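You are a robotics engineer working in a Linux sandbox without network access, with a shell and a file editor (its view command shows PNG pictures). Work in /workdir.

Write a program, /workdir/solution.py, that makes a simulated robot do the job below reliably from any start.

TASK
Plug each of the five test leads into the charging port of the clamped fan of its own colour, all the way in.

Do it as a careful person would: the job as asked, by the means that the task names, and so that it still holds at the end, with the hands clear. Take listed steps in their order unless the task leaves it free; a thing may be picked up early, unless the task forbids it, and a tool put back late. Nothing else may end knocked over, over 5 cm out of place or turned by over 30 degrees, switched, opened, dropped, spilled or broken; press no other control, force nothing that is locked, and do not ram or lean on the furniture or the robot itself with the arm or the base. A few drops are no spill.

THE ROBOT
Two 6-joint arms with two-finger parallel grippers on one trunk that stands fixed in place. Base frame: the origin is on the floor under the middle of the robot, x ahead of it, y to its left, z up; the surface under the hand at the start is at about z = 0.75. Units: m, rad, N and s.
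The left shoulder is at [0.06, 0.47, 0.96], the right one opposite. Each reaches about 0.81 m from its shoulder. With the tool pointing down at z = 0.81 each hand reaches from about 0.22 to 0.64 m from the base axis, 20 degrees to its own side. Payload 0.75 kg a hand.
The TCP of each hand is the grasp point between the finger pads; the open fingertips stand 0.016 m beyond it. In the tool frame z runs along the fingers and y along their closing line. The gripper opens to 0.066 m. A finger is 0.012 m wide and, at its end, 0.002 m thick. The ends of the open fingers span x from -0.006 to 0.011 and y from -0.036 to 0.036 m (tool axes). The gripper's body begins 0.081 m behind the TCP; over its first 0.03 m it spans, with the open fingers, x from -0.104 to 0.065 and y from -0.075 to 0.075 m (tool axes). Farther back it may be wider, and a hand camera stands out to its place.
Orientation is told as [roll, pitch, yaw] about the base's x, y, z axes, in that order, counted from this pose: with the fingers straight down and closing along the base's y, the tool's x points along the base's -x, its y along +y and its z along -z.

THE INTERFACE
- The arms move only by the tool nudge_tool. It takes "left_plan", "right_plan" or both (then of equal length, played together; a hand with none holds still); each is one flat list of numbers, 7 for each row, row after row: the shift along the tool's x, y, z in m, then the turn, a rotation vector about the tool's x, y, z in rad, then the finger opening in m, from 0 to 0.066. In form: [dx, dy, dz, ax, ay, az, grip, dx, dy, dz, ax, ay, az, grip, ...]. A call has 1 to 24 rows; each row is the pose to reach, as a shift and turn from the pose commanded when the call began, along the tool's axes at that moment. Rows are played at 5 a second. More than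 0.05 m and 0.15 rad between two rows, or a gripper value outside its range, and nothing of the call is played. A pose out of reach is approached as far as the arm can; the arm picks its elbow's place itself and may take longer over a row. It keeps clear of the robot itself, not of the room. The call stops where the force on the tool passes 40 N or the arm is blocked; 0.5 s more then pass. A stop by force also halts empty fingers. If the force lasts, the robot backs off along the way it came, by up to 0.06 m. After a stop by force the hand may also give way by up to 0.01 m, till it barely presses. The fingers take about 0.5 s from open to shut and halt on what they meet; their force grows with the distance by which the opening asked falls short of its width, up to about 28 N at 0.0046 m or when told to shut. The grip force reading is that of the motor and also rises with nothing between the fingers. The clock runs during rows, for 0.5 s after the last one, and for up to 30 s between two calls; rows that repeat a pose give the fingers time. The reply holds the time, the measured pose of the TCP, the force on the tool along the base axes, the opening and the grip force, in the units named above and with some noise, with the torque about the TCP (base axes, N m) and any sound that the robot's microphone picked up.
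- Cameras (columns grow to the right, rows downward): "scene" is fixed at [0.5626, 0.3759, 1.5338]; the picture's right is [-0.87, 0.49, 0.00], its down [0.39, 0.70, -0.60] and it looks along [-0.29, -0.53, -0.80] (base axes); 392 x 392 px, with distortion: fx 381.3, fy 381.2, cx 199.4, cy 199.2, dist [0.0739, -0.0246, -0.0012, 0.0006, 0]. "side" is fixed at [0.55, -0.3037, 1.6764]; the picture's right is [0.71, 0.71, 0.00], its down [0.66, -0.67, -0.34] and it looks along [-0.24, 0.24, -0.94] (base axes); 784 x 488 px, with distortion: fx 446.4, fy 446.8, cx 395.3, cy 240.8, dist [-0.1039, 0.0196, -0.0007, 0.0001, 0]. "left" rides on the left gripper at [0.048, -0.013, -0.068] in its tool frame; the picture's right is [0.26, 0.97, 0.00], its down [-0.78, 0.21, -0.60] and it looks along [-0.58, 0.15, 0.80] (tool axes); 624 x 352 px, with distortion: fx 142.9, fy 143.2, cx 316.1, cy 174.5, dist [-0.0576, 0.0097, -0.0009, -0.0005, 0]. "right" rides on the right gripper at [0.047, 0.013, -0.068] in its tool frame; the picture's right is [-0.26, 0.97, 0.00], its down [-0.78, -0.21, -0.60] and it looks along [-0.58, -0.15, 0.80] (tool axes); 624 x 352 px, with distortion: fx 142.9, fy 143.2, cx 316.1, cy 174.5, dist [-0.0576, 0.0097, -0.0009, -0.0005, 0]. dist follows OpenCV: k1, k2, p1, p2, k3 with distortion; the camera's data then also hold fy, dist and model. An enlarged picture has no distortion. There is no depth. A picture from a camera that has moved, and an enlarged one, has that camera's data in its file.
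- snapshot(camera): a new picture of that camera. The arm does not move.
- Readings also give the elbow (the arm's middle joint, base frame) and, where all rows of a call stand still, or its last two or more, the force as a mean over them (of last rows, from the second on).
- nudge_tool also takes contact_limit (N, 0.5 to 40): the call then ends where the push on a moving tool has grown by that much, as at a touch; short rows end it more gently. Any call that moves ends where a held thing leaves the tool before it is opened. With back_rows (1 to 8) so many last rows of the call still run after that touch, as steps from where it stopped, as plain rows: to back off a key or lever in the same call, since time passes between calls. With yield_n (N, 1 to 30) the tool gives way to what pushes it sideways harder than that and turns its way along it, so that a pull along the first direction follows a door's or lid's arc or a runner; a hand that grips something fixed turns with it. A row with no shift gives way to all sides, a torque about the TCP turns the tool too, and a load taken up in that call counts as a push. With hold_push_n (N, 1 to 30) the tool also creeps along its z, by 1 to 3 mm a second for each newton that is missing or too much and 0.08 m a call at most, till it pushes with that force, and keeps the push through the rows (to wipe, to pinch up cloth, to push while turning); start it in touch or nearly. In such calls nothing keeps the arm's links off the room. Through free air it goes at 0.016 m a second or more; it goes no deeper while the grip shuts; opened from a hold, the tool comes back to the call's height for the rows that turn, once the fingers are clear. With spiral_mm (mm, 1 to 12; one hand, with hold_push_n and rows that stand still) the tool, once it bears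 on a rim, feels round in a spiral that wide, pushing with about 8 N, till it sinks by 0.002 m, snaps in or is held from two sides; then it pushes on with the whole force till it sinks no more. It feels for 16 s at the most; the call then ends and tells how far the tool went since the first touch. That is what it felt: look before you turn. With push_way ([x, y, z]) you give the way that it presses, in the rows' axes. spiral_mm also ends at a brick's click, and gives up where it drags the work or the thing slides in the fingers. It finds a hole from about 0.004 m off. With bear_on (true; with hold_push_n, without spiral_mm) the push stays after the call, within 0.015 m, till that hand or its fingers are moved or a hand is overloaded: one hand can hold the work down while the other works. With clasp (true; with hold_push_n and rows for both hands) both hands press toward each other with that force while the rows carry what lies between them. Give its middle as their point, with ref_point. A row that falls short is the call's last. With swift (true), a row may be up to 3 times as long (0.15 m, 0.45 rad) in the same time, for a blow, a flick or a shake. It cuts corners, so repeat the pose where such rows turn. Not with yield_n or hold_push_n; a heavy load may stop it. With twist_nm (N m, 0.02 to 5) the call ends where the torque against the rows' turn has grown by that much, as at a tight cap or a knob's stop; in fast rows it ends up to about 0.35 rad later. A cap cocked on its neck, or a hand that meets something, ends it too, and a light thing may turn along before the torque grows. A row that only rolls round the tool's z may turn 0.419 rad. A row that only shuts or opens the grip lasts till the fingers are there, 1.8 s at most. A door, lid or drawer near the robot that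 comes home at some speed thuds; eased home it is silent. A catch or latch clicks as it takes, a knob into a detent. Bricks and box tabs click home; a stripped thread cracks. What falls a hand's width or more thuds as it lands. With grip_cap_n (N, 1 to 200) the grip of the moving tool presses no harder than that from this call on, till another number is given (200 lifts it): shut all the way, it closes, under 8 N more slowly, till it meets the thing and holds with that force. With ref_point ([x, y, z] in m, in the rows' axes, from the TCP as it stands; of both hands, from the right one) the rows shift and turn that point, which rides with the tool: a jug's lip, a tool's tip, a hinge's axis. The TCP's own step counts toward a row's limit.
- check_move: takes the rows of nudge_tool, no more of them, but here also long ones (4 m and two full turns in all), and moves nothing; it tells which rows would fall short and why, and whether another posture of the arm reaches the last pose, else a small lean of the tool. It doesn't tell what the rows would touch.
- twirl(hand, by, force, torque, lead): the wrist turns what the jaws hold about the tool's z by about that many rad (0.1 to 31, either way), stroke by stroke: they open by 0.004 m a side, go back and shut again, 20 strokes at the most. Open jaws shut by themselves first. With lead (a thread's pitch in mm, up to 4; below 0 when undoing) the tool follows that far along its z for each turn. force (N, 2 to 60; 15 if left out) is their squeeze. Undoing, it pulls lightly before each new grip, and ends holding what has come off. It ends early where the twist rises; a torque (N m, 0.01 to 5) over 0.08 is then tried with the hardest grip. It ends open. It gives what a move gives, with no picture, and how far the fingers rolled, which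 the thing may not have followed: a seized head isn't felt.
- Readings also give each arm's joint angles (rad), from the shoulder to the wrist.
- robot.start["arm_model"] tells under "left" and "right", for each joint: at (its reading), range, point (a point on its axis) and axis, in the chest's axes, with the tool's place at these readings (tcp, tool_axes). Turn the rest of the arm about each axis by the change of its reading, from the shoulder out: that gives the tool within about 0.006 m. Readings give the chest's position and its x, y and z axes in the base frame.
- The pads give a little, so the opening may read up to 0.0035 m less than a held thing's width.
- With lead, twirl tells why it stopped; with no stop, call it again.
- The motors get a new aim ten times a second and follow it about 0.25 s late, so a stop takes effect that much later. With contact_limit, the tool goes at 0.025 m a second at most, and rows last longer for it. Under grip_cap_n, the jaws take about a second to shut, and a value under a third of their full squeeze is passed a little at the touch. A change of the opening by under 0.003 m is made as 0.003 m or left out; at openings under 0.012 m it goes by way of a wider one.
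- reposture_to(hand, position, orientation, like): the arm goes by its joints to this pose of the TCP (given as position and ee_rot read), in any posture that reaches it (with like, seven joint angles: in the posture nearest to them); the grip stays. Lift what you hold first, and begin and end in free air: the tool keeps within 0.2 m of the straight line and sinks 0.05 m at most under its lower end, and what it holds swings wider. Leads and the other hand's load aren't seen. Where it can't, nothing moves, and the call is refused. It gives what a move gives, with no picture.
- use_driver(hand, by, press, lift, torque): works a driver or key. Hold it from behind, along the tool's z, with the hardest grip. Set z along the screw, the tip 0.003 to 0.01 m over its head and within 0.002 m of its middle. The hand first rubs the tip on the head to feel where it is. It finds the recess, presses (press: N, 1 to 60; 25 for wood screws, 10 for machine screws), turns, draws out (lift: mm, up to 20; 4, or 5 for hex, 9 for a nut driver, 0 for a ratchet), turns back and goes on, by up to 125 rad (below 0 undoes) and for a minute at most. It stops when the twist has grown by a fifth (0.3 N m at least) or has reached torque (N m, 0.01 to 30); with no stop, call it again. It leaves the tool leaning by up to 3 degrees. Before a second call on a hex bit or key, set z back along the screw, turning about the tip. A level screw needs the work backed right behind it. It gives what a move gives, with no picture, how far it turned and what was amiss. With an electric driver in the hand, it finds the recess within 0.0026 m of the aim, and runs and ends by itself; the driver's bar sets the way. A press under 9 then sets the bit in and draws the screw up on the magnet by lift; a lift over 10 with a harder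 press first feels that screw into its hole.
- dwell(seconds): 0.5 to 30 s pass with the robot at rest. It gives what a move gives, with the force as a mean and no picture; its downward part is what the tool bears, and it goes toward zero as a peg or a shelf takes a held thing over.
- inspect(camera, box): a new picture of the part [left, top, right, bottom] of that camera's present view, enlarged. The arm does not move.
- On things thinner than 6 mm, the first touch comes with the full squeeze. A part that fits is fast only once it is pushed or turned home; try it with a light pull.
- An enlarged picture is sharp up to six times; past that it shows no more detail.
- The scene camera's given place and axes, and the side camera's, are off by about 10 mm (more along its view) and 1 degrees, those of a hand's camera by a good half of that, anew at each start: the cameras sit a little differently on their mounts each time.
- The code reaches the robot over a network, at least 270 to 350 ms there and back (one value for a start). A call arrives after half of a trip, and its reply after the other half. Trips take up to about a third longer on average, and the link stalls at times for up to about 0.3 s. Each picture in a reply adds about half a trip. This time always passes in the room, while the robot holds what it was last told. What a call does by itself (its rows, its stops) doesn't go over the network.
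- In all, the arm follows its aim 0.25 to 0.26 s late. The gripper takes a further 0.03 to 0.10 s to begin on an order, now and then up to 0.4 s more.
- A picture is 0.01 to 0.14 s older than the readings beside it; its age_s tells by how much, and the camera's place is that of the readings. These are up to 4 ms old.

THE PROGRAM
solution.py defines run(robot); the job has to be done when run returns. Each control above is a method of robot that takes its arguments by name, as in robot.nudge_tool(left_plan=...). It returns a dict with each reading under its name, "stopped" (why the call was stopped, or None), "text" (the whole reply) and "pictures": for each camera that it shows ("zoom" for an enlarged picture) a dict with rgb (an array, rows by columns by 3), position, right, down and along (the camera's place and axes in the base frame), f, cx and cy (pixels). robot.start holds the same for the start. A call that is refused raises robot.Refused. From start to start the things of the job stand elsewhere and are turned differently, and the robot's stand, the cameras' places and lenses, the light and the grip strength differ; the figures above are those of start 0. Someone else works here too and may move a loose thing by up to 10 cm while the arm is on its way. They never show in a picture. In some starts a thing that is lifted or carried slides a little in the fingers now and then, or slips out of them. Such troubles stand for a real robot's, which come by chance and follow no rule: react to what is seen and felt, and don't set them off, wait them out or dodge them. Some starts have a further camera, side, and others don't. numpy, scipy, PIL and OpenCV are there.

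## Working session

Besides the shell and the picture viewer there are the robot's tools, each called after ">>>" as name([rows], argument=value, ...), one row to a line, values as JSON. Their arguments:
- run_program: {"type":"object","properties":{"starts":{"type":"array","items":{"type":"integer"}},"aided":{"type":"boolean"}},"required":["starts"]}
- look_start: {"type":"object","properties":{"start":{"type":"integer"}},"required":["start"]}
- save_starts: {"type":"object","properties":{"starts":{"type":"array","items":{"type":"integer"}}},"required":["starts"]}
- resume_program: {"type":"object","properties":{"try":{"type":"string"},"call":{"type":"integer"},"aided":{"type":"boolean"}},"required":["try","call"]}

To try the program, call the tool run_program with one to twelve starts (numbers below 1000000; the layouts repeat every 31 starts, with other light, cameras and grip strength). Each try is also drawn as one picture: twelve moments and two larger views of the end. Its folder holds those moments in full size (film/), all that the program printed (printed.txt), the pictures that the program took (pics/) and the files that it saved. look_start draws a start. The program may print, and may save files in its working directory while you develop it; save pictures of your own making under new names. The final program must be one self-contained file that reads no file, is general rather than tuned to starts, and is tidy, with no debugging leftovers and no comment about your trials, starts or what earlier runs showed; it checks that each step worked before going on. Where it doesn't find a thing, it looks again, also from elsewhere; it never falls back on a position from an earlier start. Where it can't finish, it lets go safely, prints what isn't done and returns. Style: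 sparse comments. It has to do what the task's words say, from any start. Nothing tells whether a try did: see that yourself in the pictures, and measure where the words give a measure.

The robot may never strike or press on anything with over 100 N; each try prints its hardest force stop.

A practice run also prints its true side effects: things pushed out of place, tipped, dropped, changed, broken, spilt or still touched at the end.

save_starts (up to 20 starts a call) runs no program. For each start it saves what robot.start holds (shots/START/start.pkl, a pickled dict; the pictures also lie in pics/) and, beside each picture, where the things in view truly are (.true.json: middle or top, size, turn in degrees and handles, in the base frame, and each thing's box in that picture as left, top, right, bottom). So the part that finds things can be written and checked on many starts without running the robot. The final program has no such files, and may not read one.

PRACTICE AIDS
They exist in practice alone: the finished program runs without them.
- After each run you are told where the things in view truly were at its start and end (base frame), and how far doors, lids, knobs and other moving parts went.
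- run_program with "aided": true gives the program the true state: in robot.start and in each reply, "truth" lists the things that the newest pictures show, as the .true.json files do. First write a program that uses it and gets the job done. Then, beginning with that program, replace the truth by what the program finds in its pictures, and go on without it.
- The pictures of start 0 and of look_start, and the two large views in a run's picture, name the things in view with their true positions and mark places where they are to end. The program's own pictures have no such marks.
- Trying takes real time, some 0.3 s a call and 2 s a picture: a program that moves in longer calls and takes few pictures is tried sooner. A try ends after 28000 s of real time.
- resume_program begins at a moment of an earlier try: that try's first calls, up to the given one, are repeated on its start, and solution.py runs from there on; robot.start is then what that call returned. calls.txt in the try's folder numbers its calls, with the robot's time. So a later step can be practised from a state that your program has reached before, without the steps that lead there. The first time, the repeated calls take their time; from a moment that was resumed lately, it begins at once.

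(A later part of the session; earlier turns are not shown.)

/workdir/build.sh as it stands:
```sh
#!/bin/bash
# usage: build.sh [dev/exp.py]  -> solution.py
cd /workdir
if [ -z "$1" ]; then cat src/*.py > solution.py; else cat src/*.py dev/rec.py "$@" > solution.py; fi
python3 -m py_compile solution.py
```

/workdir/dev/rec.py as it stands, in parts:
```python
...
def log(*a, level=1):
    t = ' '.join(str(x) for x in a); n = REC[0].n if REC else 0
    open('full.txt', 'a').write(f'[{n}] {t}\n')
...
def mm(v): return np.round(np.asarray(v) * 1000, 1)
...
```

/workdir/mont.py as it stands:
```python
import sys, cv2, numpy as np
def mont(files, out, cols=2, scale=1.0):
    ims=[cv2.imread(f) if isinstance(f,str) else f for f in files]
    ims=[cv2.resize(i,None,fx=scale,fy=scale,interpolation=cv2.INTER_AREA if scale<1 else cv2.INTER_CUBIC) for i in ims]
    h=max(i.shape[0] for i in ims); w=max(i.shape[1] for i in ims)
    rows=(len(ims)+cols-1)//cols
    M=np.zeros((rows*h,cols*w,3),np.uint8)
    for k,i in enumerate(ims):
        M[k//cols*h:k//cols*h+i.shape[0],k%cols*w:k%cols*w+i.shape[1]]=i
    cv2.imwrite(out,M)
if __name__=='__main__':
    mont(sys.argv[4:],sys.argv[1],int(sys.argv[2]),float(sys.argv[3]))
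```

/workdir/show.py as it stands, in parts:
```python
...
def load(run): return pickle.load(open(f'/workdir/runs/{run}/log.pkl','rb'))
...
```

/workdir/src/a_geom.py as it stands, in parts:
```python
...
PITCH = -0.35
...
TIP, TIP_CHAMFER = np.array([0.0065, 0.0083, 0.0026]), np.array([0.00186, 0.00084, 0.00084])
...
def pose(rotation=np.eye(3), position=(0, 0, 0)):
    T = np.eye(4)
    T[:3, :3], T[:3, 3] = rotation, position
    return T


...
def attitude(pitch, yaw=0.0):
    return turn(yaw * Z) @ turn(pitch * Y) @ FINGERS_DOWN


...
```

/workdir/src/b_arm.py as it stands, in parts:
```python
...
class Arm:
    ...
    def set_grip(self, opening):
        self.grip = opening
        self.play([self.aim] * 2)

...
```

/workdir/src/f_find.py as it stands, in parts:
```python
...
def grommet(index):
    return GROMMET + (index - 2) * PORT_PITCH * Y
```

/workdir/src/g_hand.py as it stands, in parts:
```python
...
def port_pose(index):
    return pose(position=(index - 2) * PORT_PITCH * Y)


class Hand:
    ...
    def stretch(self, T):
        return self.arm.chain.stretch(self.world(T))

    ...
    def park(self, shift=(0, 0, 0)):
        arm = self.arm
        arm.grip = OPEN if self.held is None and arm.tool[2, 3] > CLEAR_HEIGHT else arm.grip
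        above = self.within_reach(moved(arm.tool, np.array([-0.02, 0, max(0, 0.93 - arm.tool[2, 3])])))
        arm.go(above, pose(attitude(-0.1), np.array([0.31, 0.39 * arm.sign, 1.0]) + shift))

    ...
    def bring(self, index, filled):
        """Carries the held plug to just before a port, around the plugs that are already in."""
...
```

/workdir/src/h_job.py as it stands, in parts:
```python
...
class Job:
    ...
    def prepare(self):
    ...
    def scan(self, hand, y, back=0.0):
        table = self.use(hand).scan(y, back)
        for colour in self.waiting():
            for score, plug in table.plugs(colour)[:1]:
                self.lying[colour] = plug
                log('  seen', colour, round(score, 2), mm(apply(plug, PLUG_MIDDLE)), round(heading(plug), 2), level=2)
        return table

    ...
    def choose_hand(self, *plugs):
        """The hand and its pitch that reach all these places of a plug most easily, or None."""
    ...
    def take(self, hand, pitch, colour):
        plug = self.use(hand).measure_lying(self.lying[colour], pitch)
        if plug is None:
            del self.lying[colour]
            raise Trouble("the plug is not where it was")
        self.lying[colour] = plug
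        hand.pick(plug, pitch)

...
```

```bash
cd /workdir && cat src/g_hand.py src/h_job.py dev/rec.py dev/main.py dev/common.py show.py
```

```text
# ---------------------------------------------------------------- handling

class Trouble(Exception):
    pass


def grasp_for(plug, pitch):
    """The tool's pose that takes a plug by the sides of its body, with the fingertips level with its underside."""
    tips = PLUG_MIDDLE + [-0.001, 0, 0.005 * abs(np.sin(pitch)) - BODY[2] / 2]
    return plug @ pose(attitude(pitch), tips) @ pose(position=-FINGERTIP)


def port_pose(index):
    return pose(position=(index - 2) * PORT_PITCH * Y)


class Hand:
    """What one arm can do at the fixture. Poses passed in and out are in the fixture's frame."""

    def __init__(self, robot, side):
        self.arm = Arm(robot, side)
        self.survey = None
        self.held = None

    def world(self, T):
        return self.survey.frame @ T

    def local(self, T):
        return inverse(self.survey.frame) @ T

    def stretch(self, T):
        return self.arm.chain.stretch(self.world(T))

    def within_reach(self, T, limit=0.955):
        while self.arm.chain.stretch(T) > limit:
            toward = (self.arm.chain.points[1] - T[:3, 3]) * [1, 1, 0]
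            T = moved(T, 0.003 * toward / norm(toward))
        return T

    def travel(self, T):
        """Moves the empty hand, over the fans and cords if it has far to go."""
        arm, target = self.arm, self.within_reach(self.world(T), 0.975)
        stops = [target]
        if norm((target - arm.tool)[:2, 3]) > 0.03:
            stops = [self.within_reach(moved(P, max(0, CLEAR_HEIGHT - P[2, 3]) * Z), 0.975) for P in (arm.tool, target)] + stops
        arm.go(*stops, rest=1)

    def park(self, shift=(0, 0, 0)):
        arm = self.arm
        arm.grip = OPEN if self.held is None and arm.tool[2, 3] > CLEAR_HEIGHT else arm.grip
        above = self.within_reach(moved(arm.tool, np.array([-0.02, 0, max(0, 0.93 - arm.tool[2, 3])])))
        arm.go(above, pose(attitude(-0.1), np.array([0.31, 0.39 * arm.sign, 1.0]) + shift))

    # Calibration

    def find_fingers(self):
        arm, nominal, fits = self.arm, self.arm.mount, []
        for shift in ((0, 0, 0), (0.08, -0.08 * arm.sign, -0.04), (0.04, -0.2 * arm.sign, 0)):
            self.park(shift)
            views = []
            for opening in (0.025, 0.06):
                arm.set_grip(opening)
                views.append(arm.look(apply(arm.tool, FINGERTIP - 0.01 * Z), 3.5))
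            fits.append(fit_mount(views, nominal))
            if fits[-1][1] > 0.75:
                break
        arm.mount = max(fits, key=lambda found: found[1])[0]

    def find_fixture(self):
        """Finds the fans and calibrates the arm on their ports. Returns their colours from right to left."""
        arm, mount = self.arm, self.arm.mount
        for x, y, z, pitch in ((0.33, 0.06, 1.02, -0.3), (0.3, 0.0, 1.05, -0.2), (0.42, 0.08, 1.02, -0.4),
                               (0.34, 0.2, 1.05, -0.3), (0.28, 0.06, 1.0, -0.45)):
            arm.offsets, arm.mount, arm.grip = np.zeros(6), mount, OPEN
            arm.go(self.within_reach(pose(attitude(pitch), (x, y * arm.sign, z))), rest=1)
            view = arm.look()
            fans = find_fans(view, arm.camera(view))
            if fans:
                self.survey = Survey(arm, view, fans[1])
                if self.sight_ports():
                    return fans[0]
                self.park()
        raise Trouble("the fans were not found")

    def sight_ports(self):
        arm, survey = self.arm, self.survey
        near = [index for index in range(5)[::-arm.sign] if self.stretch(grasp_for(port_pose(index), PITCH)) < 0.95]
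        outer, middle, inner = (near[0], near[len(near) // 2], near[-1]) if near else (2 + 2 * arm.sign,) * 3
        inward = -arm.sign * Y
        for index, offset, pitch, spread in ((middle, [-0.07, 0, 0.05], -0.4, 0),
                                             (middle, [-0.04, 0, 0.06] - 0.02 * inward, -0.45, 2),
                                             (outer, [-0.085, 0, -0.01] + 0.01 * inward, -0.35, 0),
                                             (outer, [-0.03, 0, 0.02], -0.35, 0),
                                             (inner, [-0.085, 0, -0.01], -0.35, 0),
                                             (inner, [-0.03, 0, 0.02], -0.35, 0)):
            self.travel(port_pose(index) @ pose(attitude(pitch), offset))
            for other in sorted(range(max(0, index - spread), min(5, index + spread + 1)), key=lambda k: abs(k - index)):
                if spread == 0 or other != index:
                    self.sight_port(other)
            if len(survey.sightings) == 5 and spread:
                return False
        return survey.agreeing() >= max(5, len(survey.sightings) - 7)

    def sight_port(self, index):
        arm, survey = self.arm, self.survey
        here = arm.lens.at(arm.joints, arm.width)
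        if survey.hidden(here, index):
            return False
        return survey.sight(arm.look(survey.port(index)[:3, 3], 6 if survey.doubt(here, index) < 0.004 else 3.5), index)

    # Looking for plugs

    def scan(self, y, back=0.0):
        arm = self.arm
        self.travel(self.local(self.within_reach(self.world(pose(attitude(3 * back - 0.25), (-0.06 - back, y, 0.09))))))
        view = arm.look(apply(arm.camera(), (0, -0.62, 1)), 1.8)
        return TableMap(view, self.local(arm.camera(view)), arm.mount)

    def look_at(self, plug):
        arm = self.arm
        view = arm.look(apply(self.world(plug), PLUG_MIDDLE), 6)
        return view, self.local(arm.camera(view)), finger_shapes(view, arm.mount)

    def measure_lying(self, plug, pitch):
        """A close look at a plug on the table: its exact pose, or None."""
        self.arm.grip = 0.05
        self.travel(moved(grasp_for(plug, pitch), np.array([-0.005, 0, 0.028])))
        view, camera, fingers = self.look_at(plug)
        steps = np.arange(-0.009, 0.0091, 0.001)
        trials = [np.array([x, y, 0, 0, 0, yaw]) for x in steps for y in steps[2:-2] for yaw in (-0.2, -0.1, 0, 0.1, 0.2)]
        fits = []
        for end in (np.eye(4), pose(turn(np.pi * Z), 2 * PLUG_MIDDLE)):
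            T = search_plug(view, inverse(camera) @ plug @ end, trials, fingers)
            fits.append(fit_plug(view, T, T, [0.003, 0.003, 0.002, 0.02, 0.02, 0.1], fingers))
        T, share = max(fits, key=lambda found: found[1])
        log('lying', [round(f[1], 2) for f in fits], mm(difference(plug, camera @ T)))
        if share < 0.5:
            return None
        found = camera @ T
        return pose(turn(heading(found) * Z), found[:3, 3])

    def measure_held(self):
        arm = self.arm
        if arm.width < 0.0095:
            raise Trouble("the plug slipped out")
        view = arm.look(apply(arm.tool @ self.held, PLUG_MIDDLE + 0.002 * X), 6)
        held, share = plug_in_hand(view, arm.mount, self.held)
        log('held', round(share, 2), mm(difference(np.eye(4), inverse(self.held) @ held)))
        if share > 0.35:
            self.held = held
        return view

    # Moving plugs

    def descend(self, target, point):
        """Lowers the tool onto the table along a vertical line through the target."""
        arm, stalls = self.arm, 0
        for _ in range(25):
            before = difference(target @ pose(position=point), arm.tool @ pose(position=point))[:3]
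            if before[2] < -0.002 or stalls == 2:
                return
            off_line = before[2] > 0.009 and norm(before[:2]) > 0.0004 + 0.12 * before[2]
            if not arm.steer(target, point, -Z, 0.001 if off_line else 0.004 if before[2] > 0.006 else 0.0025):
                raise Trouble("the hand was stopped on its way down")
            sunk = before[2] - difference(target @ pose(position=point), arm.tool @ pose(position=point))[2]
            stalls = stalls + 1 if sunk < 0.0008 and before[2] < 0.0045 else 0

    def pick(self, plug, pitch):
        arm = self.arm
        target = self.world(grasp_for(plug, pitch))
        arm.grip = 0.022
        arm.go(moved(target, 0.016 * Z), pace=0.008)
        self.descend(target, FINGERTIP)
        gap = difference(target, arm.tool)
        arm.set_grip(0.0)
        log('pick', mm(gap), arm.width)
        if not 0.0102 < arm.width < 0.0126:
            self.let_go()
            raise Trouble("the fingers did not close on the plug")
        self.held = inverse(grasp_for(np.eye(4), pitch)) @ pose(position=(-gap[:3] @ plug[:3, 0], 0, 0.001 - gap[2]))
        self.carry(moved(plug, np.array([min(0, -0.015 - plug[0, 3]), 0, 0.02])))
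        self.measure_held()

    def carry(self, *plugs):
        stops = [self.within_reach(self.world(plug @ inverse(self.held)), 0.98) for plug in plugs]
        if not self.arm.go(*stops, pace=0.012, rest=1):
            raise Trouble("the hand was stopped while carrying")

    def plug(self):
        return self.local(self.arm.tool @ self.held)

    def let_go(self):
        arm = self.arm
        arm.relax()
        arm.set_grip(0.028)
        self.held = None
        arm.go(self.within_reach(moved(arm.tool, np.array([-0.008, 0, 0.032])), 0.975), pace=0.008, rest=1)

    def lay_down(self, spot):
        self.carry(moved(self.plug(), 0.01 * Z), moved(spot, 0.03 * Z), moved(spot, 0.012 * Z))
        self.descend(self.world(spot @ inverse(self.held)), apply(self.held, PLUG_MIDDLE))
        self.let_go()

    def bring(self, index, filled):
        """Carries the held plug to just before a port, around the plugs that are already in."""
        start, port = self.plug(), port_pose(index)
        low, high = sorted((start[1, 3], port[1, 3]))
        passed = [port_pose(other)[1, 3] for other in filled if low - 0.03 < port_pose(other)[1, 3] < high + 0.03]
        stops = [pose(position=(min(start[0, 3], -0.03), start[1, 3], 0.0))]
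        if passed:
            stops = [pose(position=(-0.05, y, 0.02)) for y in (start[1, 3], port[1, 3])]
        self.carry(*stops, moved(port, -0.018 * X))

    def depth(self, index):
        """Where the held plug's end is, seen from a port's mouth."""
        return (inverse(self.survey.port(index)) @ self.arm.tool @ self.held)[:3, 3]

    def push_in(self, index, offset):
        """Leads the plug into the port in short steps and presses it home. True if it went in."""
        arm, port = self.arm, self.survey.port(index)
        target, way, tip = port @ pose(position=offset) @ inverse(self.held), port[:3, 0], self.held[:3, 3]
        arm.sounds, push, progress, waits = "", 0.0, 1.0, 0
        for _ in range(45):
            before = self.depth(index) - offset
            advance, more = (0.003 if before[0] < -0.007 else 0.002), 0.0
            if -0.0045 < before[0] < -0.001 and norm(before[1:]) > 0.0007 and waits < 5:
                advance, waits = 0.0004, waits + 1
            elif before[0] >= -0.001 and progress < 0.001:
                advance, more = max(progress, 0.0), 2.5
            push += more
            if push > (23 if before[0] > 0.0022 else 11):
                return False
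            moved_on = arm.steer(target, tip, way, advance, more)
            depth = self.depth(index)[0]
            progress = depth - before[0] + (0.001 if advance == 0.0004 else 0)
            log(' %4.1f' % push, mm(self.depth(index)), arm.force.round(), arm.sounds, level=2)
            if "snap" in arm.sounds or depth > TIP[0]:
                arm.steer(target, tip, way, 0.001, 2.5 if push < 20 else 0.0)
                return True
            if not moved_on or arm.width < 0.0095:
                return False
        return False

    def insert(self, index):
        arm = self.arm
        for y, z in ((0, 0), (0, 0), (0, 0.8), (0, -0.8), (0.8, 0), (-0.8, 0), (0, 1.5), (0, -1.5)):
            self.survey.sight(self.measure_held(), index)
            done = self.push_in(index, np.array([0, y, z]) / 1000)
            log('push', done, mm(self.depth(index)), arm.sounds)
            if done:
                self.let_go()
                return
            arm.relax()
            arm.shift(-0.012 * self.survey.port(index)[:3, 0], pace=0.004)
            self.carry(moved(port_pose(index), -0.024 * X), moved(port_pose(index), -0.016 * X))
        raise Trouble("the plug did not go in")

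    def measure_seated(self, index):
        """How far the plug in this port is from home, or None if none is seen there."""
        home = self.local(self.survey.port(index)) @ pose(position=TIP[0] * X)
        self.arm.grip = 0.05
        self.travel(moved(grasp_for(home, PITCH), np.array([-0.004, 0, 0.026])))
        view, camera, fingers = self.look_at(home)
        trials = [np.array([x, y, 0, 0, 0, 0]) for x in np.arange(-0.006, 0.0011, 0.0005) for y in (-0.0005, 0, 0.0005)]
        T = search_plug(view, inverse(camera) @ home, trials, fingers)
        T, share = fit_plug(view, T, inverse(camera) @ home, [0.003, 0.0005, 0.0003, 0.02, 0.03, 0.02], fingers)
        log('seated', round(share, 2), mm(difference(home, camera @ T)))
        return -(inverse(home) @ camera @ T)[0, 3] if share > 0.4 else None


# ---------------------------------------------------------------- the job

class Job:
    def __init__(self, robot):
        self.hands = [Hand(robot, side) for side in ("left", "right")]
        self.active = None
        self.ports, self.anchors, self.lying, self.seated = {}, {}, {}, set()

    def use(self, hand):
        if self.active not in (None, hand):
            self.active.park()
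        self.active = hand
        return hand

    def prepare(self):
        for hand in self.hands:
            hand.park()
        cords = 0
        for hand in self.hands:
            self.use(hand).find_fingers()
            self.ports = {colour: index for index, colour in enumerate(hand.find_fixture())}
            log(hand.arm.side, list(self.ports), hand.survey.agreeing(), len(hand.survey.sightings) - 5, mm(hand.survey.x[:6]), mm(hand.survey.x[12:16]))
            cords = cords + self.scan(hand, 0.1 * hand.arm.sign).cords()
        self.anchors = dict(zip(COLOURS, linear_sum_assignment(-cords)[1]))
        log('anchors', self.anchors, cords.max(1).round(2))

    def waiting(self):
        return [colour for colour in self.ports if colour not in self.seated]

    def scan(self, hand, y, back=0.0):
        table = self.use(hand).scan(y, back)
        for colour in self.waiting():
            for score, plug in table.plugs(colour)[:1]:
                self.lying[colour] = plug
                log('  seen', colour, round(score, 2), mm(apply(plug, PLUG_MIDDLE)), round(heading(plug), 2), level=2)
        return table

    def overhang(self, colour, other):
        """How far the other plug would lie under this lead once it is plugged in."""
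        port, anchor = port_pose(self.ports[colour])[1, 3], grommet(self.anchors[colour])[1]
        toward = np.sign(port - anchor)
        y = apply(self.lying[other], PLUG_MIDDLE)[1]
        return max(0.0, min(0.055 + (port - y) * toward, max((y - anchor) * toward - 0.015, 0.055 - abs(y - port))))

    def covers(self, colour):
        return max([self.overhang(colour, other) for other in self.waiting() if other != colour and other in self.lying],
                   default=0.0)

    def choose_hand(self, *plugs):
        """The hand and its pitch that reach all these places of a plug most easily, or None."""
        options = []
        for hand, pitch in itertools.product(self.hands, (PITCH, -0.45, -0.55)):
            stretch = max(hand.stretch(grasp_for(plug, pitch)) for plug in plugs)
            if stretch < 0.972:
                cost = max(stretch, 0.9) + 4 * max(stretch - 0.945, 0) - 0.25 * pitch + 0.01 * (hand is not self.active)
                options.append((cost, len(options), hand, pitch))
        return min(options)[2:] if options else None

    def take(self, hand, pitch, colour):
        plug = self.use(hand).measure_lying(self.lying[colour], pitch)
        if plug is None:
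            del self.lying[colour]
            raise Trouble("the plug is not where it was")
        self.lying[colour] = plug
        hand.pick(plug, pitch)

    def move(self, colour, spot):
        hand, pitch = self.choose_hand(self.lying[colour], spot)
        log('MOVE', colour, hand.arm.side, pitch)
        self.take(hand, pitch, colour)
        hand.lay_down(spot)
        self.lying[colour] = spot

    def plug_in(self, colour):
        index = self.ports[colour]
        hand, pitch = self.choose_hand(self.lying[colour], port_pose(index) @ pose(position=TIP[0] * X))
        log('PLUG', colour, hand.arm.side, pitch)
        self.use(hand).arm.grip = OPEN
        hand.travel(grasp_for(moved(port_pose(index), -0.008 * X), pitch))
        log('sight', hand.sight_port(index), hand.survey.residuals(hand.survey.x)[-2:].round(1))
        self.take(hand, pitch, colour)
        hand.bring(index, [self.ports[other] for other in self.seated])
        hand.insert(index)
        short = hand.measure_seated(index)
        if short is not None and short < 0.0012:
            self.seated.add(colour)

    def step(self):
        for colour in self.waiting():
            if colour not in self.lying:
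                y = grommet(self.anchors[colour])[1]
                self.scan(min(self.hands, key=lambda hand: hand.stretch(pose(attitude(PITCH), (0, y, 0)))), y)
        known = [colour for colour in self.waiting() if colour in self.lying]
        colour = min(known, key=lambda c: (self.covers(c), abs(self.ports[c] - self.anchors[c])))
        if self.covers(colour) > 0:
            for other in known:
                side = (self.anchors[other] - 2) // 2 if self.anchors[other] in (0, 4) else 0
                if side and any(self.overhang(c, other) > 0 for c in known if c != other):
                    spot = pose(position=(-0.032, side * (2 * PORT_PITCH + 0.07), BODY[2] / 2 - PORT_HEIGHT))
                    return self.move(other, spot)
        self.plug_in(colour)

    def run(self):
        self.prepare()
        for _ in range(12):
            if not self.waiting():
                break
            try:
                self.step()
            except Trouble as trouble:
                log('TROUBLE', trouble)
                if self.active.held is not None:
                    self.active.let_go()
        self.active.park()
        print("not done:", self.waiting())


import pickle, time, sys, base64, zlib
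np.set_printoptions(precision=4, suppress=True, linewidth=170)
LOG = []
class Rec:
    def __init__(s, robot):
        s._r = robot; s.start = robot.start; s.Refused = robot.Refused; s.n = 0; s.truth = robot.start.get('truth'); s.tag = ''
        LOG.append(dict(name='start', kw={}, r=robot.start, tag=''))
    def __getattr__(s, name):
        f = getattr(s._r, name)
        def call(**kw):
            r = f(**kw); s.n += 1
            if r.get('truth'): s.truth = r['truth']
            fr = sys._getframe(1); names = []
            while fr and len(names) < 6: names.append(fr.f_code.co_name); fr = fr.f_back
            tag = next((n for n in names if n not in ('look', 'look_at', 'play', 'go', 'call')), '')
            LOG.append(dict(name=name, kw=kw, r=r, tag=s.tag or tag))
            if name == 'nudge_tool' and [l for l in extra(r) if not l.startswith('stops so far')]: log('   !', tag, *extra(r))
            return r
        return call
REC = []
def log(*a, level=1):
    t = ' '.join(str(x) for x in a); n = REC[0].n if REC else 0
    open('full.txt', 'a').write(f'[{n}] {t}\n')
def save(): pickle.dump(LOG, open('log.pkl', 'wb'))
def tru(T, name):
    for t in T or []:
        if t['name'] == name: return t
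def mm(v): return np.round(np.asarray(v) * 1000, 1)
def extra(r): return [l for l in r['text'].split('\n') if not l.startswith(('left_', 'right_', 'chest', 'clock')) and 'joints allow' not in l]
def dump(name, **objs):
    for o in objs.values():
        if isinstance(o, Arm): o._robot, o.robot = o.robot, None
    import copy
    def plain(o):
        if isinstance(o, (Arm, Chain, View, Survey)): return ('obj', type(o).__name__, {k: plain(v) for k, v in o.__dict__.items() if k not in ('robot', '_robot', 'arm', 'rgb', 'reply')})
        if isinstance(o, (list, tuple)): return type(o)(plain(v) for v in o)
        return o
    pickle.dump({k: plain(v) for k, v in objs.items()}, open(name, 'wb'))
    for o in objs.values():
        if isinstance(o, Arm): o.robot = o._robot
def undump(data):
    def build(o):
        if isinstance(o, tuple) and len(o) == 3 and isinstance(o[0], str) and o[0] == 'obj':
            n = globals()[o[1]].__new__(globals()[o[1]]); n.__dict__.update({k: build(v) for k, v in o[2].items()}); return n
        if isinstance(o, (list, tuple)): return type(o)(build(v) for v in o)
        return o
    return {k: build(v) for k, v in pickle.loads(data).items()}
def run(robot):
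    R = Rec(robot); REC.append(R)
    try: main(R)
    finally: save()
def main(R):
    Job(R).run()
import sys,glob,pickle,time
sys.path.insert(0,'/workdir')
for _f in sorted(glob.glob('/workdir/src/*.py')): exec(compile(open(_f).read(),_f,'exec'))
from show import load
from mont import mont
np.set_printoptions(precision=4,suppress=True,linewidth=170)
def readpose(r,side): return pose(Rotation.from_euler('xyz',r[side+'_ee_rot']).as_matrix()@FINGERS_DOWN,r[side+'_position'])
def bgr(v,gamma=1.0): return cv2.cvtColor((255*(np.clip(v.rgb if hasattr(v,'rgb') else v,0,255)/255)**gamma).astype(np.uint8),cv2.COLOR_RGB2BGR)
def poly(im,uv,col=(0,0,255),closed=True): cv2.polylines(im,[np.round(np.asarray(uv)*16).astype(np.int32)],closed,col,1,16,4)
def dots(im,uv,col=(0,0,255),r=1):
    for p in np.reshape(uv,(-1,2)): cv2.circle(im,tuple(np.round(p*16).astype(int).tolist()),int(r*16),col,-1,16,4)
def label(im,t,y=18,s=0.6): cv2.putText(im,t,(4,y),0,s,(0,255,255),1,16)
_s=open('/workdir/dev/rec.py').read(); exec(_s[:_s.index('def run(robot)')])
def pics(run,tags=None):
    return [(i,e) for i,e in enumerate(load(run)) if e['name'] in ('inspect','snapshot') and (tags is None or e['tag'] in tags)]
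def pview(e): return View(next(iter(e['r']['pictures'].values())))
def state(run,name='state.pkl'):
    st=undump(open(f'/workdir/runs/{run}/{name}','rb').read()); P=[pview(e) for i,e in pics(run)]
    def fill(o):
        if isinstance(o,View):
            for p in P:
                if np.allclose(p.read,o.read,atol=1e-7) and np.allclose(p.c,o.c) and np.allclose(p.f,o.f): o.rgb=p.rgb; P.remove(p); break
        elif isinstance(o,(list,tuple)):
            for x in o: fill(x)
    for v in st.values(): fill(v)
    if 'S' in st: st['S'].arm=st['A']
    return st
def draw_plug(v,T,blockers=(),k=2,size=(460,540),gamma=1.0):
    im=cv2.resize(bgr(v,gamma),None,fx=k,fy=k,interpolation=cv2.INTER_CUBIC); p,n=plug_edges(v,T,4); uv=v.project(apply(T,p))
    dots(im,uv[clear_of(blockers,uv,2)]*k+(k-1)/2,(0,0,255),1)
    return cv2.getRectSubPix(im,size,tuple(map(float,v.project(apply(T,(-.016,0,0)))*k)))
import sys,pickle,cv2,numpy as np
from mont import mont
def load(run): return pickle.load(open(f'/workdir/runs/{run}/log.pkl','rb'))
if __name__=='__main__':
    L=load(sys.argv[1]); cols=int(sys.argv[2]); sc=float(sys.argv[3]); sel=sys.argv[4:]
    if 'kind' in L[0]: L=[(i,e['tag'],e['cam']) for i,e in enumerate([e for e in L if e['kind']=='pic'])]
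    else: L=[(i,e['tag'],next(iter(e['r']['pictures'].values()))) for i,e in enumerate(L) if e['name'] in ('inspect','snapshot')]
    ims=[]
    for i,tag,c in L:
        if sel and str(i) not in sel and not any(s==tag or (s.endswith('*') and str(tag).startswith(s[:-1])) for s in sel): continue
        im=cv2.cvtColor(np.ascontiguousarray(c['rgb']),cv2.COLOR_RGB2BGR)
        cv2.putText(im,f"{i} {tag}",(4,int(16/min(sc,1))),0,0.5/min(sc,1),(0,255,255),1 if sc>.6 else 2); ims.append(im)
    mont(ims,'v/a.png',cols,sc)
```

```bash
cd /workdir && ls runs | tail -5; ls runs/018_start0 runs/018_start0/film; grep -v '^\[[0-9]*\]  *[0-9.]* \[' runs/018_start0/full.txt | cut -c1-200
```

```text
014_start7
015_start0
016_start0
017_start0
018_start0
runs/018_start0:
calls.txt
film
film.png
full.txt
log.pkl
pics
printed.txt
solution.py

runs/018_start0/film:
00_0s.png
01_26s.png
02_54s.png
03_85s.png
04_107s.png
05_136s.png
06_171s.png
07_212s.png
08_270s.png
09_356s.png
10_438s.png
11_525s.png
[23] left ['blue', 'white', 'yellow', 'black', 'pink'] 8 8 [-1.5  3.9 -4.  49.3 14.  70.3] [ 392.8 -108.5  816.5  -13.7]
[25]   seen blue 0.64 [ -34.5 -117.   -62.2] -0.39
[25]   seen white 1.0 [-55.5 -36.  -62.2] -0.2
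[25]   seen yellow 0.53 [  -7.5 -132.   -62.2] -0.39
[25]   seen black 1.0 [-52.5 168.  -62.2] 0.0
[25]   seen pink 0.91 [-54.   69.  -62.2] 0.0
[47] right ['blue', 'white', 'yellow', 'black', 'pink'] 7 7 [  1.1   3.3  -1.   -5.   42.4 -21.3] [ 395.5 -101.7  816.5   -2.4]
[49]   seen blue 1.0 [ -43.5 -118.5  -62.2] -0.2
[49]   seen white 1.0 [-57.  -34.5 -62.2] -0.2
[49]   seen yellow 1.0 [ -28.5 -151.5  -62.2] 0.0
[49]   seen pink 0.99 [-57.   66.  -62.2] 0.0
[49] anchors {'pink': np.int64(3), 'yellow': np.int64(0), 'blue': np.int64(1), 'white': np.int64(2), 'black': np.int64(4)} [1.38 1.48 1.39 1.04 0.84]
[49] MOVE yellow right -0.35
[51] lying [0.91, 0.64] [  2.2   0.1  -0.2  -3.2  17.4 -46.7]
[60] pick [  2.1   1.1   0.7   5.9 -11.8  -0.9] 0.0114
[62] held 0.94 [  1.   -0.   -1.  -18.   -1.    4.1]
[74] PLUG blue right -0.35
[76] sight True [-1.1  0.3]
[78] lying [0.83, 0.2] [  1.9   3.7  -0.3  -2.1   5.4 196.5]
[88] pick [ -1.6  -2.1   0.5 -10.8  -2.   -2.6] 0.0114
[90] held 0.84 [  1.4   0.5   0.4   1.1 -29.1  21.9]
[92] held 0.91 [ 0.1 -0.1 -0.1  2.8 -4.  -2.1]
[109]    ! steer heard: snap
[110] push True [ 8.2 -0.8 -0.2] heard: snap
[115] seated 0.88 [ 0.3 -0.3 -0.4 -9.3 17.4  0.3]
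[115] PLUG white right -0.35
[117] sight True [ 0.1 -0.1]
[119] lying [0.96, 0.63] [  2.5   1.9   0.1  -4.3  -0.8 120.4]
[130] pick [-1.  -0.4  0.3 -6.4 -2.6  1.8] 0.0112
[132] held 0.72 [ 0.7 -0.  -1.2 -0.3  7.7 -2.4]
[134] held 0.81 [-0.  -0.   0.1 -1.5 -7.2 -0.1]
[149]    ! steer heard: snap
[150] push True [ 7.9 -1.1 -0.2] heard: snap
[155] seated 0.84 [-0.  -0.2 -0.5  0.7 37.4 -1.2]
[155] PLUG yellow right -0.35
[157] sight True [0.1 0. ]
[159] lying [0.25, 0.18] [   3.7    0.1    0.3    5.7   -4.6 -252.3]
[159] TROUBLE the plug is not where it was
[161]   seen yellow 1.0 [ -49.5 -226.5  -62.2] -0.39
[161]   seen pink 0.51 [ 16.5  99.  -62.2] 0.39
[161] PLUG yellow right -0.35
[163] sight True [ 0.  -0.5]
[165] lying [0.88, 0.59] [ 3.5 -0.3 -0.6 -4.2 -9.3 -9.8]
[175] pick [  2.6   1.2   1.    9.3 -17.1   8.4] 0.0114
[177] held 0.8 [ -0.1   0.2   0.6 -10.9 -39.4  17.5]
[180] held 0.87 [-0.2 -0.1  0.2 -0.3  2.6 -5.7]
[197]    ! steer heard: snap
[198] push True [ 8.4 -1.2 -0.4] heard: snap
[203] seated 0.87 [ 0.3 -0.2 -0.1  0.4 19.5  1. ]
[203] MOVE black left -0.35
[206] lying [0.99, 0.52] [ -1.1   1.1  -1.1   4.2 -16.7  68.2]
[215] pick [ 0.6 -1.6  1.  -3.  -2.2 -1. ] 0.0114
[217] held 0.93 [ -0.7  -0.3   0.6   1.1 -44.5 -21.6]
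[230] PLUG pink right -0.55
[233] sight True [ 0.  -0.5]
[234]    ! travel stops so far: 1, the hardest at 51 N stopped in row 10 (right hand): the force on the tool passed its limit at 51 N (the readings are from after the stop); the commanded pose is now 
[235] lying [0.14, 0.14] [ -28.3   -3.5   -0.1   -3.9   -6.5 2953.7]
[235] TROUBLE the plug is not where it was
[237]   seen black 0.94 [-45.  229.5 -62.2] 0.2
[237]   seen pink 1.0 [-57.   67.5 -62.2] 0.0
[237] PLUG pink left -0.35
[240] sight True [-0.1  0.5]
[242] lying [0.91, 0.65] [ 2.2  1.2 -0.6 -2.4 20.7 63.2]
[252] pick [ 1.5 -0.9  0.5 -6.9 -3.8  7.1] 0.0112
[254] held 0.46 [ 2.  -0.  -1.5 15.5  8.7  2.2]
[256] held 0.84 [ -2.   -0.2   1.4  -8.5 -10.  -12.9]
[277]    ! steer heard: snap stops so far: 1, the hardest at 51 N
[278] push True [ 7.7  0.5 -0.3] heard: snap
[283] seated 0.94 [  0.8   0.4   0.1 -11.1  -1.    0.2]
[283] PLUG black left -0.35
[285] sight True [-0.   0.1]
[287] lying [0.58, 0.35] [   3.7   -3.8    1.    22.3  -31.9 -185.7]
[298] pick [ 0.9  0.7 -1.1  7.9 -1.1  5.8] 0.0114
[300] held 0.9 [ -1.1  -0.1   1.5  -5.4 -99.9 -17.6]
[302] held 0.84 [-0.   0.1  0.1 -0.1 -0.8  6.3]
[315] push False [ 1.5 -0.4 -2.2] 
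[319] held 0.89 [  0.1   0.    0.8   0.8 -49.8   4.9]
[336]    ! steer heard: snap stops so far: 1, the hardest at 51 N
[337] push True [ 7.9  1.2 -1. ] heard: snap
[342] seated 0.83 [ 0.6  0.4 -0.2  8.2  7.7  3.1]
```

View /workdir/runs/018_start0/film.png

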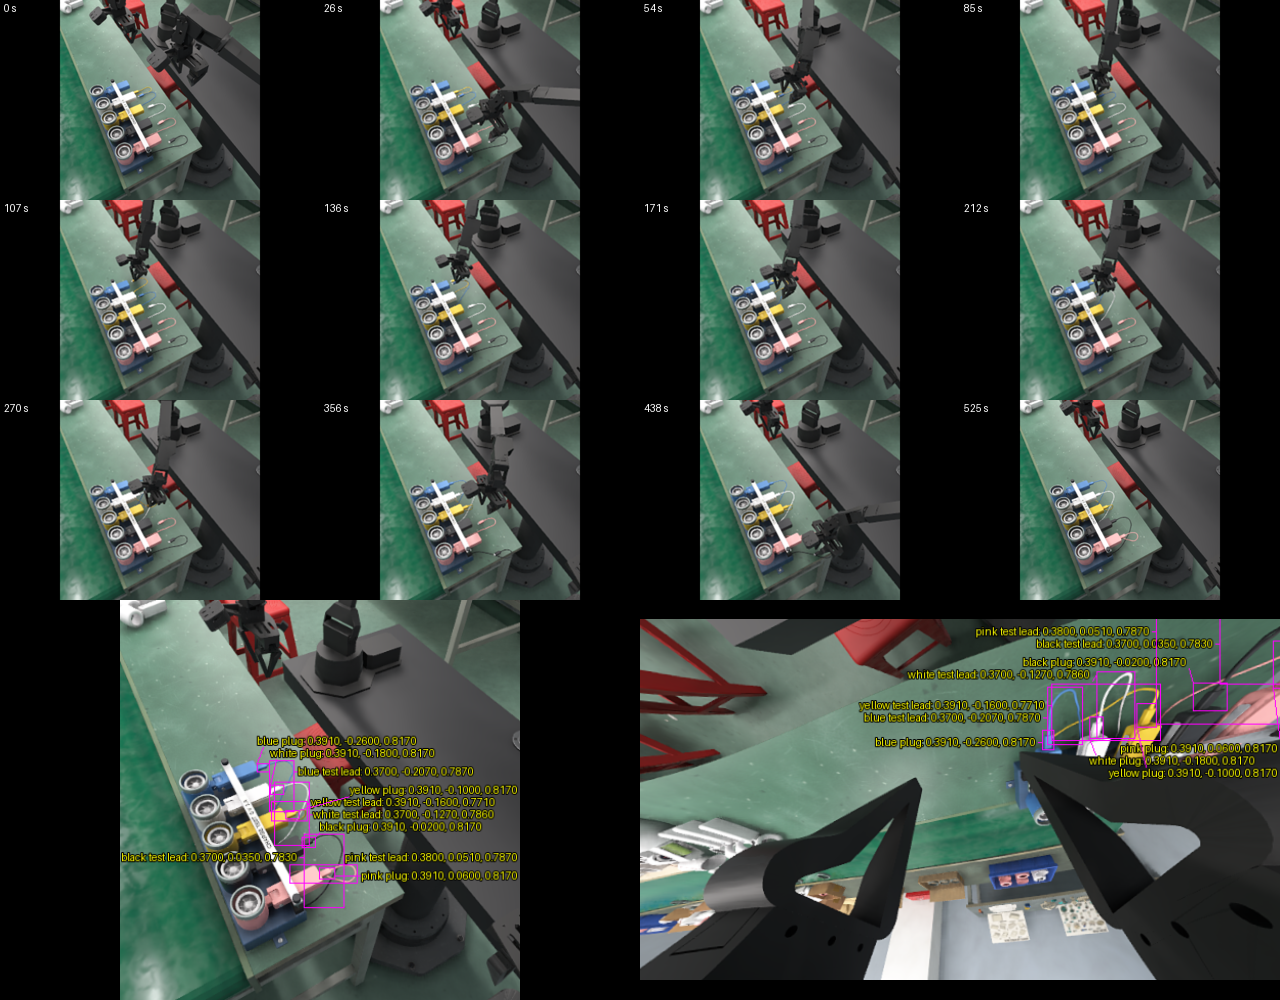

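```bash
cd /workdir && python3 show.py 018_start0 2 1.0 scan && python3 -c "
import cv2;print(cv2.imread('v/a.png').shape)"
```

```text
(700, 1248, 3)
```

View /workdir/v/a.png

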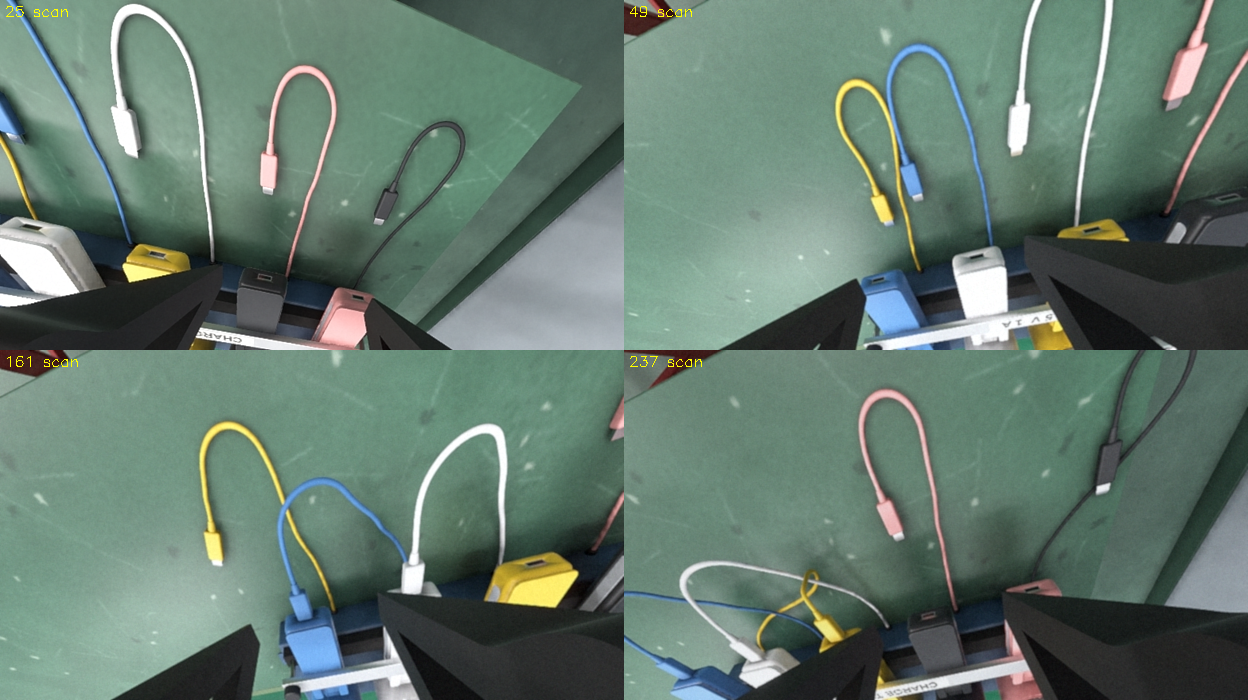

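```bash
cd /workdir && python3 - <<'E'
import pickle
L=pickle.load(open('runs/018_start0/log.pkl','rb'))
for t in L[0]['r']['truth']: print({k:v for k,v in t.items() if k not in('box','boxes','pictures')})
import collections
print([ (i,e['name'],len(e['r'].get('truth') or [])) for i,e in enumerate(L)][60:80])
print(L[109]['r']['text'])
E
cat runs/018_start0/printed.txt | cut -c1-300 | head -30
```

```text
{'name': 'black test lead', 'centre': [0.352, 0.086, 0.753], 'corners': [[0.453, 0.08, 0.758], [0.296, 0.101, 0.752], [0.291, 0.075, 0.752], [0.453, 0.08, 0.758]], 'top_z': 0.758}
{'name': 'black plug', 'centre': [0.348, 0.068, 0.754], 'size': [0.012, 0.008, 0.038], 'yaw': -86.0, 'tilt': 90, 'foot_top_z': [0.75, 0.758]}
{'name': 'pink test lead', 'centre': [0.351, -0.006, 0.753], 'corners': [[0.453, 0.0, 0.758], [0.453, 0.0, 0.758], [0.292, -0.001, 0.752], [0.293, -0.028, 0.752]], 'top_z': 0.758}
{'name': 'pink plug', 'centre': [0.348, -0.033, 0.754], 'size': [0.012, 0.008, 0.038], 'yaw': -86.0, 'tilt': 90, 'foot_top_z': [0.75, 0.758]}
{'name': 'white test lead', 'centre': [0.351, -0.095, 0.753], 'corners': [[0.453, -0.08, 0.758], [0.453, -0.08, 0.758], [0.294, -0.093, 0.752], [0.294, -0.123, 0.752]], 'top_z': 0.758}
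{'name': 'white plug', 'centre': [0.348, -0.134, 0.754], 'size': [0.012, 0.008, 0.038], 'yaw': -94.0, 'tilt': 90, 'foot_top_z': [0.75, 0.758]}
{'name': 'blue test lead', 'centre': [0.355, -0.18, 0.753], 'corners': [[0.453, -0.16, 0.758], [0.453, -0.16, 0.758], [0.296, -0.187, 0.752], [0.305, -0.214, 0.752]], 'top_z': 0.758}
{'name': 'blue plug', 'centre': [0.36, -0.218, 0.754], 'size': [0.012, 0.008, 0.038], 'yaw': -90.0, 'tilt': 90, 'foot_top_z': [0.75, 0.758]}
{'name': 'yellow test lead', 'centre': [0.359, -0.237, 0.753], 'corners': [[0.453, -0.24, 0.758], [0.453, -0.24, 0.758], [0.302, -0.226, 0.752], [0.306, -0.251, 0.752]], 'top_z': 0.758}
{'name': 'yellow plug', 'centre': [0.376, -0.251, 0.754], 'size': [0.012, 0.008, 0.038], 'yaw': -93.0, 'tilt': 90, 'foot_top_z': [0.75, 0.758]}
[(60, 'nudge_tool', 10), (61, 'nudge_tool', 10), (62, 'inspect', 10), (63, 'nudge_tool', 10), (64, 'nudge_tool', 10), (65, 'nudge_tool', 10), (66, 'nudge_tool', 10), (67, 'nudge_tool', 10), (68, 'nudge_tool', 10), (69, 'nudge_tool', 10), (70, 'nudge_tool', 10), (71, 'nudge_tool', 10), (72, 'nudge_tool', 10), (73, 'nudge_tool', 10), (74, 'nudge_tool', 10), (75, 'nudge_tool', 10), (76, 'inspect', 10), (77, 'nudge_tool', 10), (78, 'inspect', 10), (79, 'nudge_tool', 10)]
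clock: 159.9
left_position: [0.3113, 0.3984, 0.9989]
left_ee_rot: [0.031, -0.127, -0.089]
left_wrist_force: [0.2, 0.1, 0.0]
left_wrist_torque: [0.01, 0.03, -0.01]
left_width: 0.066
left_gripper_force: 0.0
left_joint angles: [0.323, -0.377, 0.0, 2.162, -0.063, 1.241, 0.253]
left_elbow: [0.0081, 0.4869, 1.261]
right_position: [0.3818, -0.2549, 0.8318]
right_ee_rot: [0.047, -0.339, -0.049]
right_wrist_force: [-20.5, -4.0, -5.1]
right_wrist_torque: [0.22, 0.24, 0.1]
right_width: 0.0112
right_gripper_force: 28.0
right_joint angles: [0.686, 0.225, 0.0, 2.164, -0.401, 0.501, 1.054]
right_elbow: [0.157, -0.391, 1.2391]
right joints allow a turn about the tool's z of: [1.92, -4.014]
chest position: [-0.0002, -0.0, 0.9601]
chest axes: [[1.0, 0.0, 0.0003], [0.0, 1.0, 0.0], [-0.0003, 0.0, 1.0]]
heard: snap
not done: []
```

```bash
cd /workdir && python3 -c "
import cv2
a=cv2.imread('runs/018_start0/film/11_525s.png'); print(a.shape)
b=cv2.imread('runs/018_start0/film/08_270s.png')
h,w=a.shape[:2]
f=lambda a: cv2.resize(a[int(h*.33):int(h*.9),int(w*.1):int(w*.75)],None,fx=620/(w*.65),fy=620/(w*.65),interpolation=cv2.INTER_CUBIC)
cv2.imwrite('v/a.png',cv2.hconcat([f(b),f(a)]))"
```

```text
(400, 640, 3)
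```

View /workdir/v/a.png

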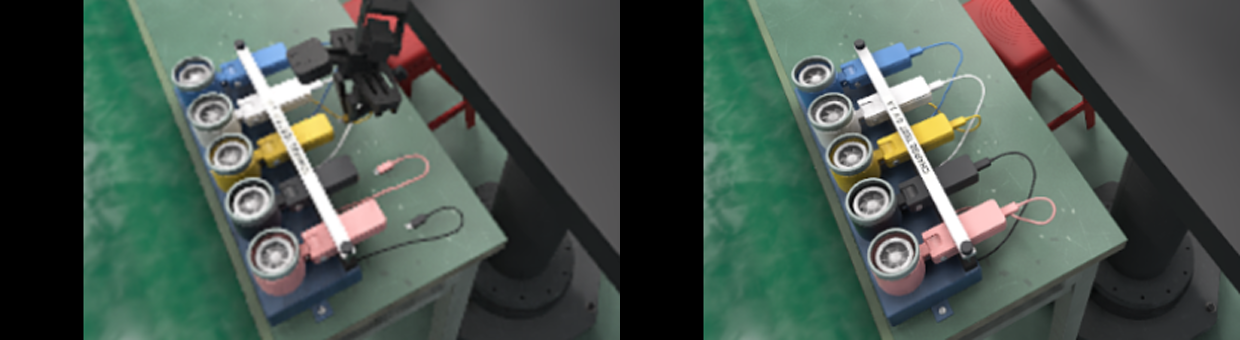

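```bash
cd /workdir && cat > dev/e4.py <<'E'
def tlog(R, job, tag):
    r = R.snapshot(camera='scene'); T = r['truth']
    g = [t for t in T if t['name'].endswith('plug')]
    F = job.hands[0].survey.frame
    log(tag, *[f"{t['name'][:3]} {mm(np.array(t['centre'])-F[:3,3])} y{t.get('yaw')} t{t.get('tilt')} {t.get('foot_top_z')};" for t in g])
def main(R):
    job = Job(R); job.prepare(); tlog(R, job, 'T0')
    for colour in ('blue', 'yellow', 'black', 'white', 'pink'):
        try:
            y = grommet(job.anchors[colour])[1]
            h = min(job.hands, key=lambda hand: hand.stretch(pose(attitude(PITCH), (0, y, 0))))
            keep = dict(job.lying); job.scan(h, y - 0.03)
            index = job.ports[colour]
            hand, pitch = job.choose_hand(job.lying[colour], port_pose(index) @ pose(position=TIP[0] * X))
            job.take(hand, pitch, colour); hand.bring(index, [])
            hand.arm.set_grip(0.02); hand.held = None
            R.dwell(seconds=1.5); hand.park()
            tlog(R, job, 'drop ' + colour)
        except Exception as e:
            log('ERR', colour, repr(e))
E
sed -i 's/for score, plug in table.plugs(colour)\[:1\]:/for score, plug in [c for c in table.plugs(colour)[:1] if c[0] > 0.65]:/' src/h_job.py && ./build.sh dev/e4.py
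```

```text
(no output)
```

>>> run_program(starts=[1,2,3], aided=true)

```text
start 1: the program ran to its end; ended at 222 s after 129 calls; force stops 3, the hardest at 55 N; side effects: none; picture: runs/019_start1/film.png
truly, at the start (base frame, m): black test lead middle [0.306, 0.114, 0.753]; black plug middle [0.315, 0.078, 0.754], turned -89.0 degrees; pink test lead middle [0.314, 0.054, 0.753]; pink plug middle [0.34, 0.047, 0.754], turned -84.0 degrees; white test lead middle [0.305, -0.041, 0.753]; white plug middle [0.313, -0.068, 0.754], turned -84.0 degrees; blue test lead middle [0.297, -0.122, 0.753]; blue plug middle [0.279, -0.158, 0.754], turned -89.0 degrees; yellow test lead middle [0.313, -0.184, 0.753]; yellow plug middle [0.336, -0.195, 0.754], turned -90.0 degrees
truly, at the end (base frame, m): black test lead middle [0.306, 0.114, 0.753]; black plug middle [0.315, 0.078, 0.754], turned -89.0 degrees; pink test lead middle [0.32, 0.083, 0.754]; pink plug middle [0.339, 0.096, 0.756], turned -76.0 degrees; white test lead middle [0.309, -0.065, 0.753]; white plug middle [0.32, -0.121, 0.754], turned -101.0 degrees; blue test lead middle [0.308, -0.156, 0.754]; blue plug middle [0.305, -0.211, 0.755], turned -83.0 degrees; yellow test lead middle [0.323, -0.209, 0.754]; yellow plug middle [0.357, -0.202, 0.754], turned -64.0 degrees

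start 2: the program ran to its end; ended at 274 s after 159 calls; force stops 0; side effects: none; picture: runs/019_start2/film.png
truly, at the start (base frame, m): black test lead middle [0.348, 0.163, 0.753]; black plug middle [0.333, 0.122, 0.754], turned -92.0 degrees; pink test lead middle [0.364, 0.099, 0.753]; pink plug middle [0.391, 0.093, 0.754], turned -91.0 degrees; white test lead middle [0.347, 0.015, 0.753]; white plug middle [0.327, -0.016, 0.754], turned -90.0 degrees; blue test lead middle [0.351, -0.059, 0.753]; blue plug middle [0.346, -0.089, 0.754], turned -95.0 degrees; yellow test lead middle [0.348, -0.14, 0.753]; yellow plug middle [0.334, -0.172, 0.754], turned -96.0 degrees
truly, at the end (base frame, m): black test lead middle [0.359, 0.132, 0.753]; black plug middle [0.357, 0.064, 0.754], turned -98.0 degrees; pink test lead middle [0.368, 0.126, 0.755]; pink plug middle [0.386, 0.15, 0.756], turned -66.0 degrees; white test lead middle [0.357, -0.019, 0.755]; white plug middle [0.357, -0.058, 0.758], turned -68.0 degrees; blue test lead middle [0.364, -0.066, 0.754]; blue plug middle [0.383, -0.07, 0.755], turned -56.0 degrees; yellow test lead middle [0.37, -0.082, 0.753]; yellow plug middle [0.346, -0.082, 0.762], turned -105.0 degrees

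start 3: the program ran to its end; ended at 230 s after 144 calls; force stops 0; side effects: none; picture: runs/019_start3/film.png
truly, at the start (base frame, m): black test lead middle [0.413, 0.131, 0.753]; black plug middle [0.436, 0.109, 0.754], turned -90.0 degrees; pink test lead middle [0.41, 0.054, 0.753]; pink plug middle [0.427, 0.033, 0.754], turned -91.0 degrees; white test lead middle [0.397, -0.018, 0.753]; white plug middle [0.37, -0.034, 0.754], turned -88.0 degrees; blue test lead middle [0.4, -0.119, 0.753]; blue plug middle [0.391, -0.157, 0.754], turned -96.0 degrees; yellow test lead middle [0.402, -0.197, 0.753]; yellow plug middle [0.403, -0.225, 0.754], turned -87.0 degrees
truly, at the end (base frame, m): black test lead middle [0.416, 0.101, 0.754]; black plug middle [0.443, 0.052, 0.754], turned -100.0 degrees; pink test lead middle [0.41, 0.054, 0.753]; pink plug middle [0.427, 0.033, 0.754], turned -90.0 degrees; white test lead middle [0.409, -0.078, 0.754]; white plug middle [0.403, -0.121, 0.767], turned -62.0 degrees; blue test lead middle [0.406, -0.144, 0.754]; blue plug middle [0.408, -0.196, 0.754], turned -94.0 degrees; yellow test lead middle [0.426, -0.135, 0.754]; yellow plug middle [0.427, -0.118, 0.759], turned -73.0 degrees
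```

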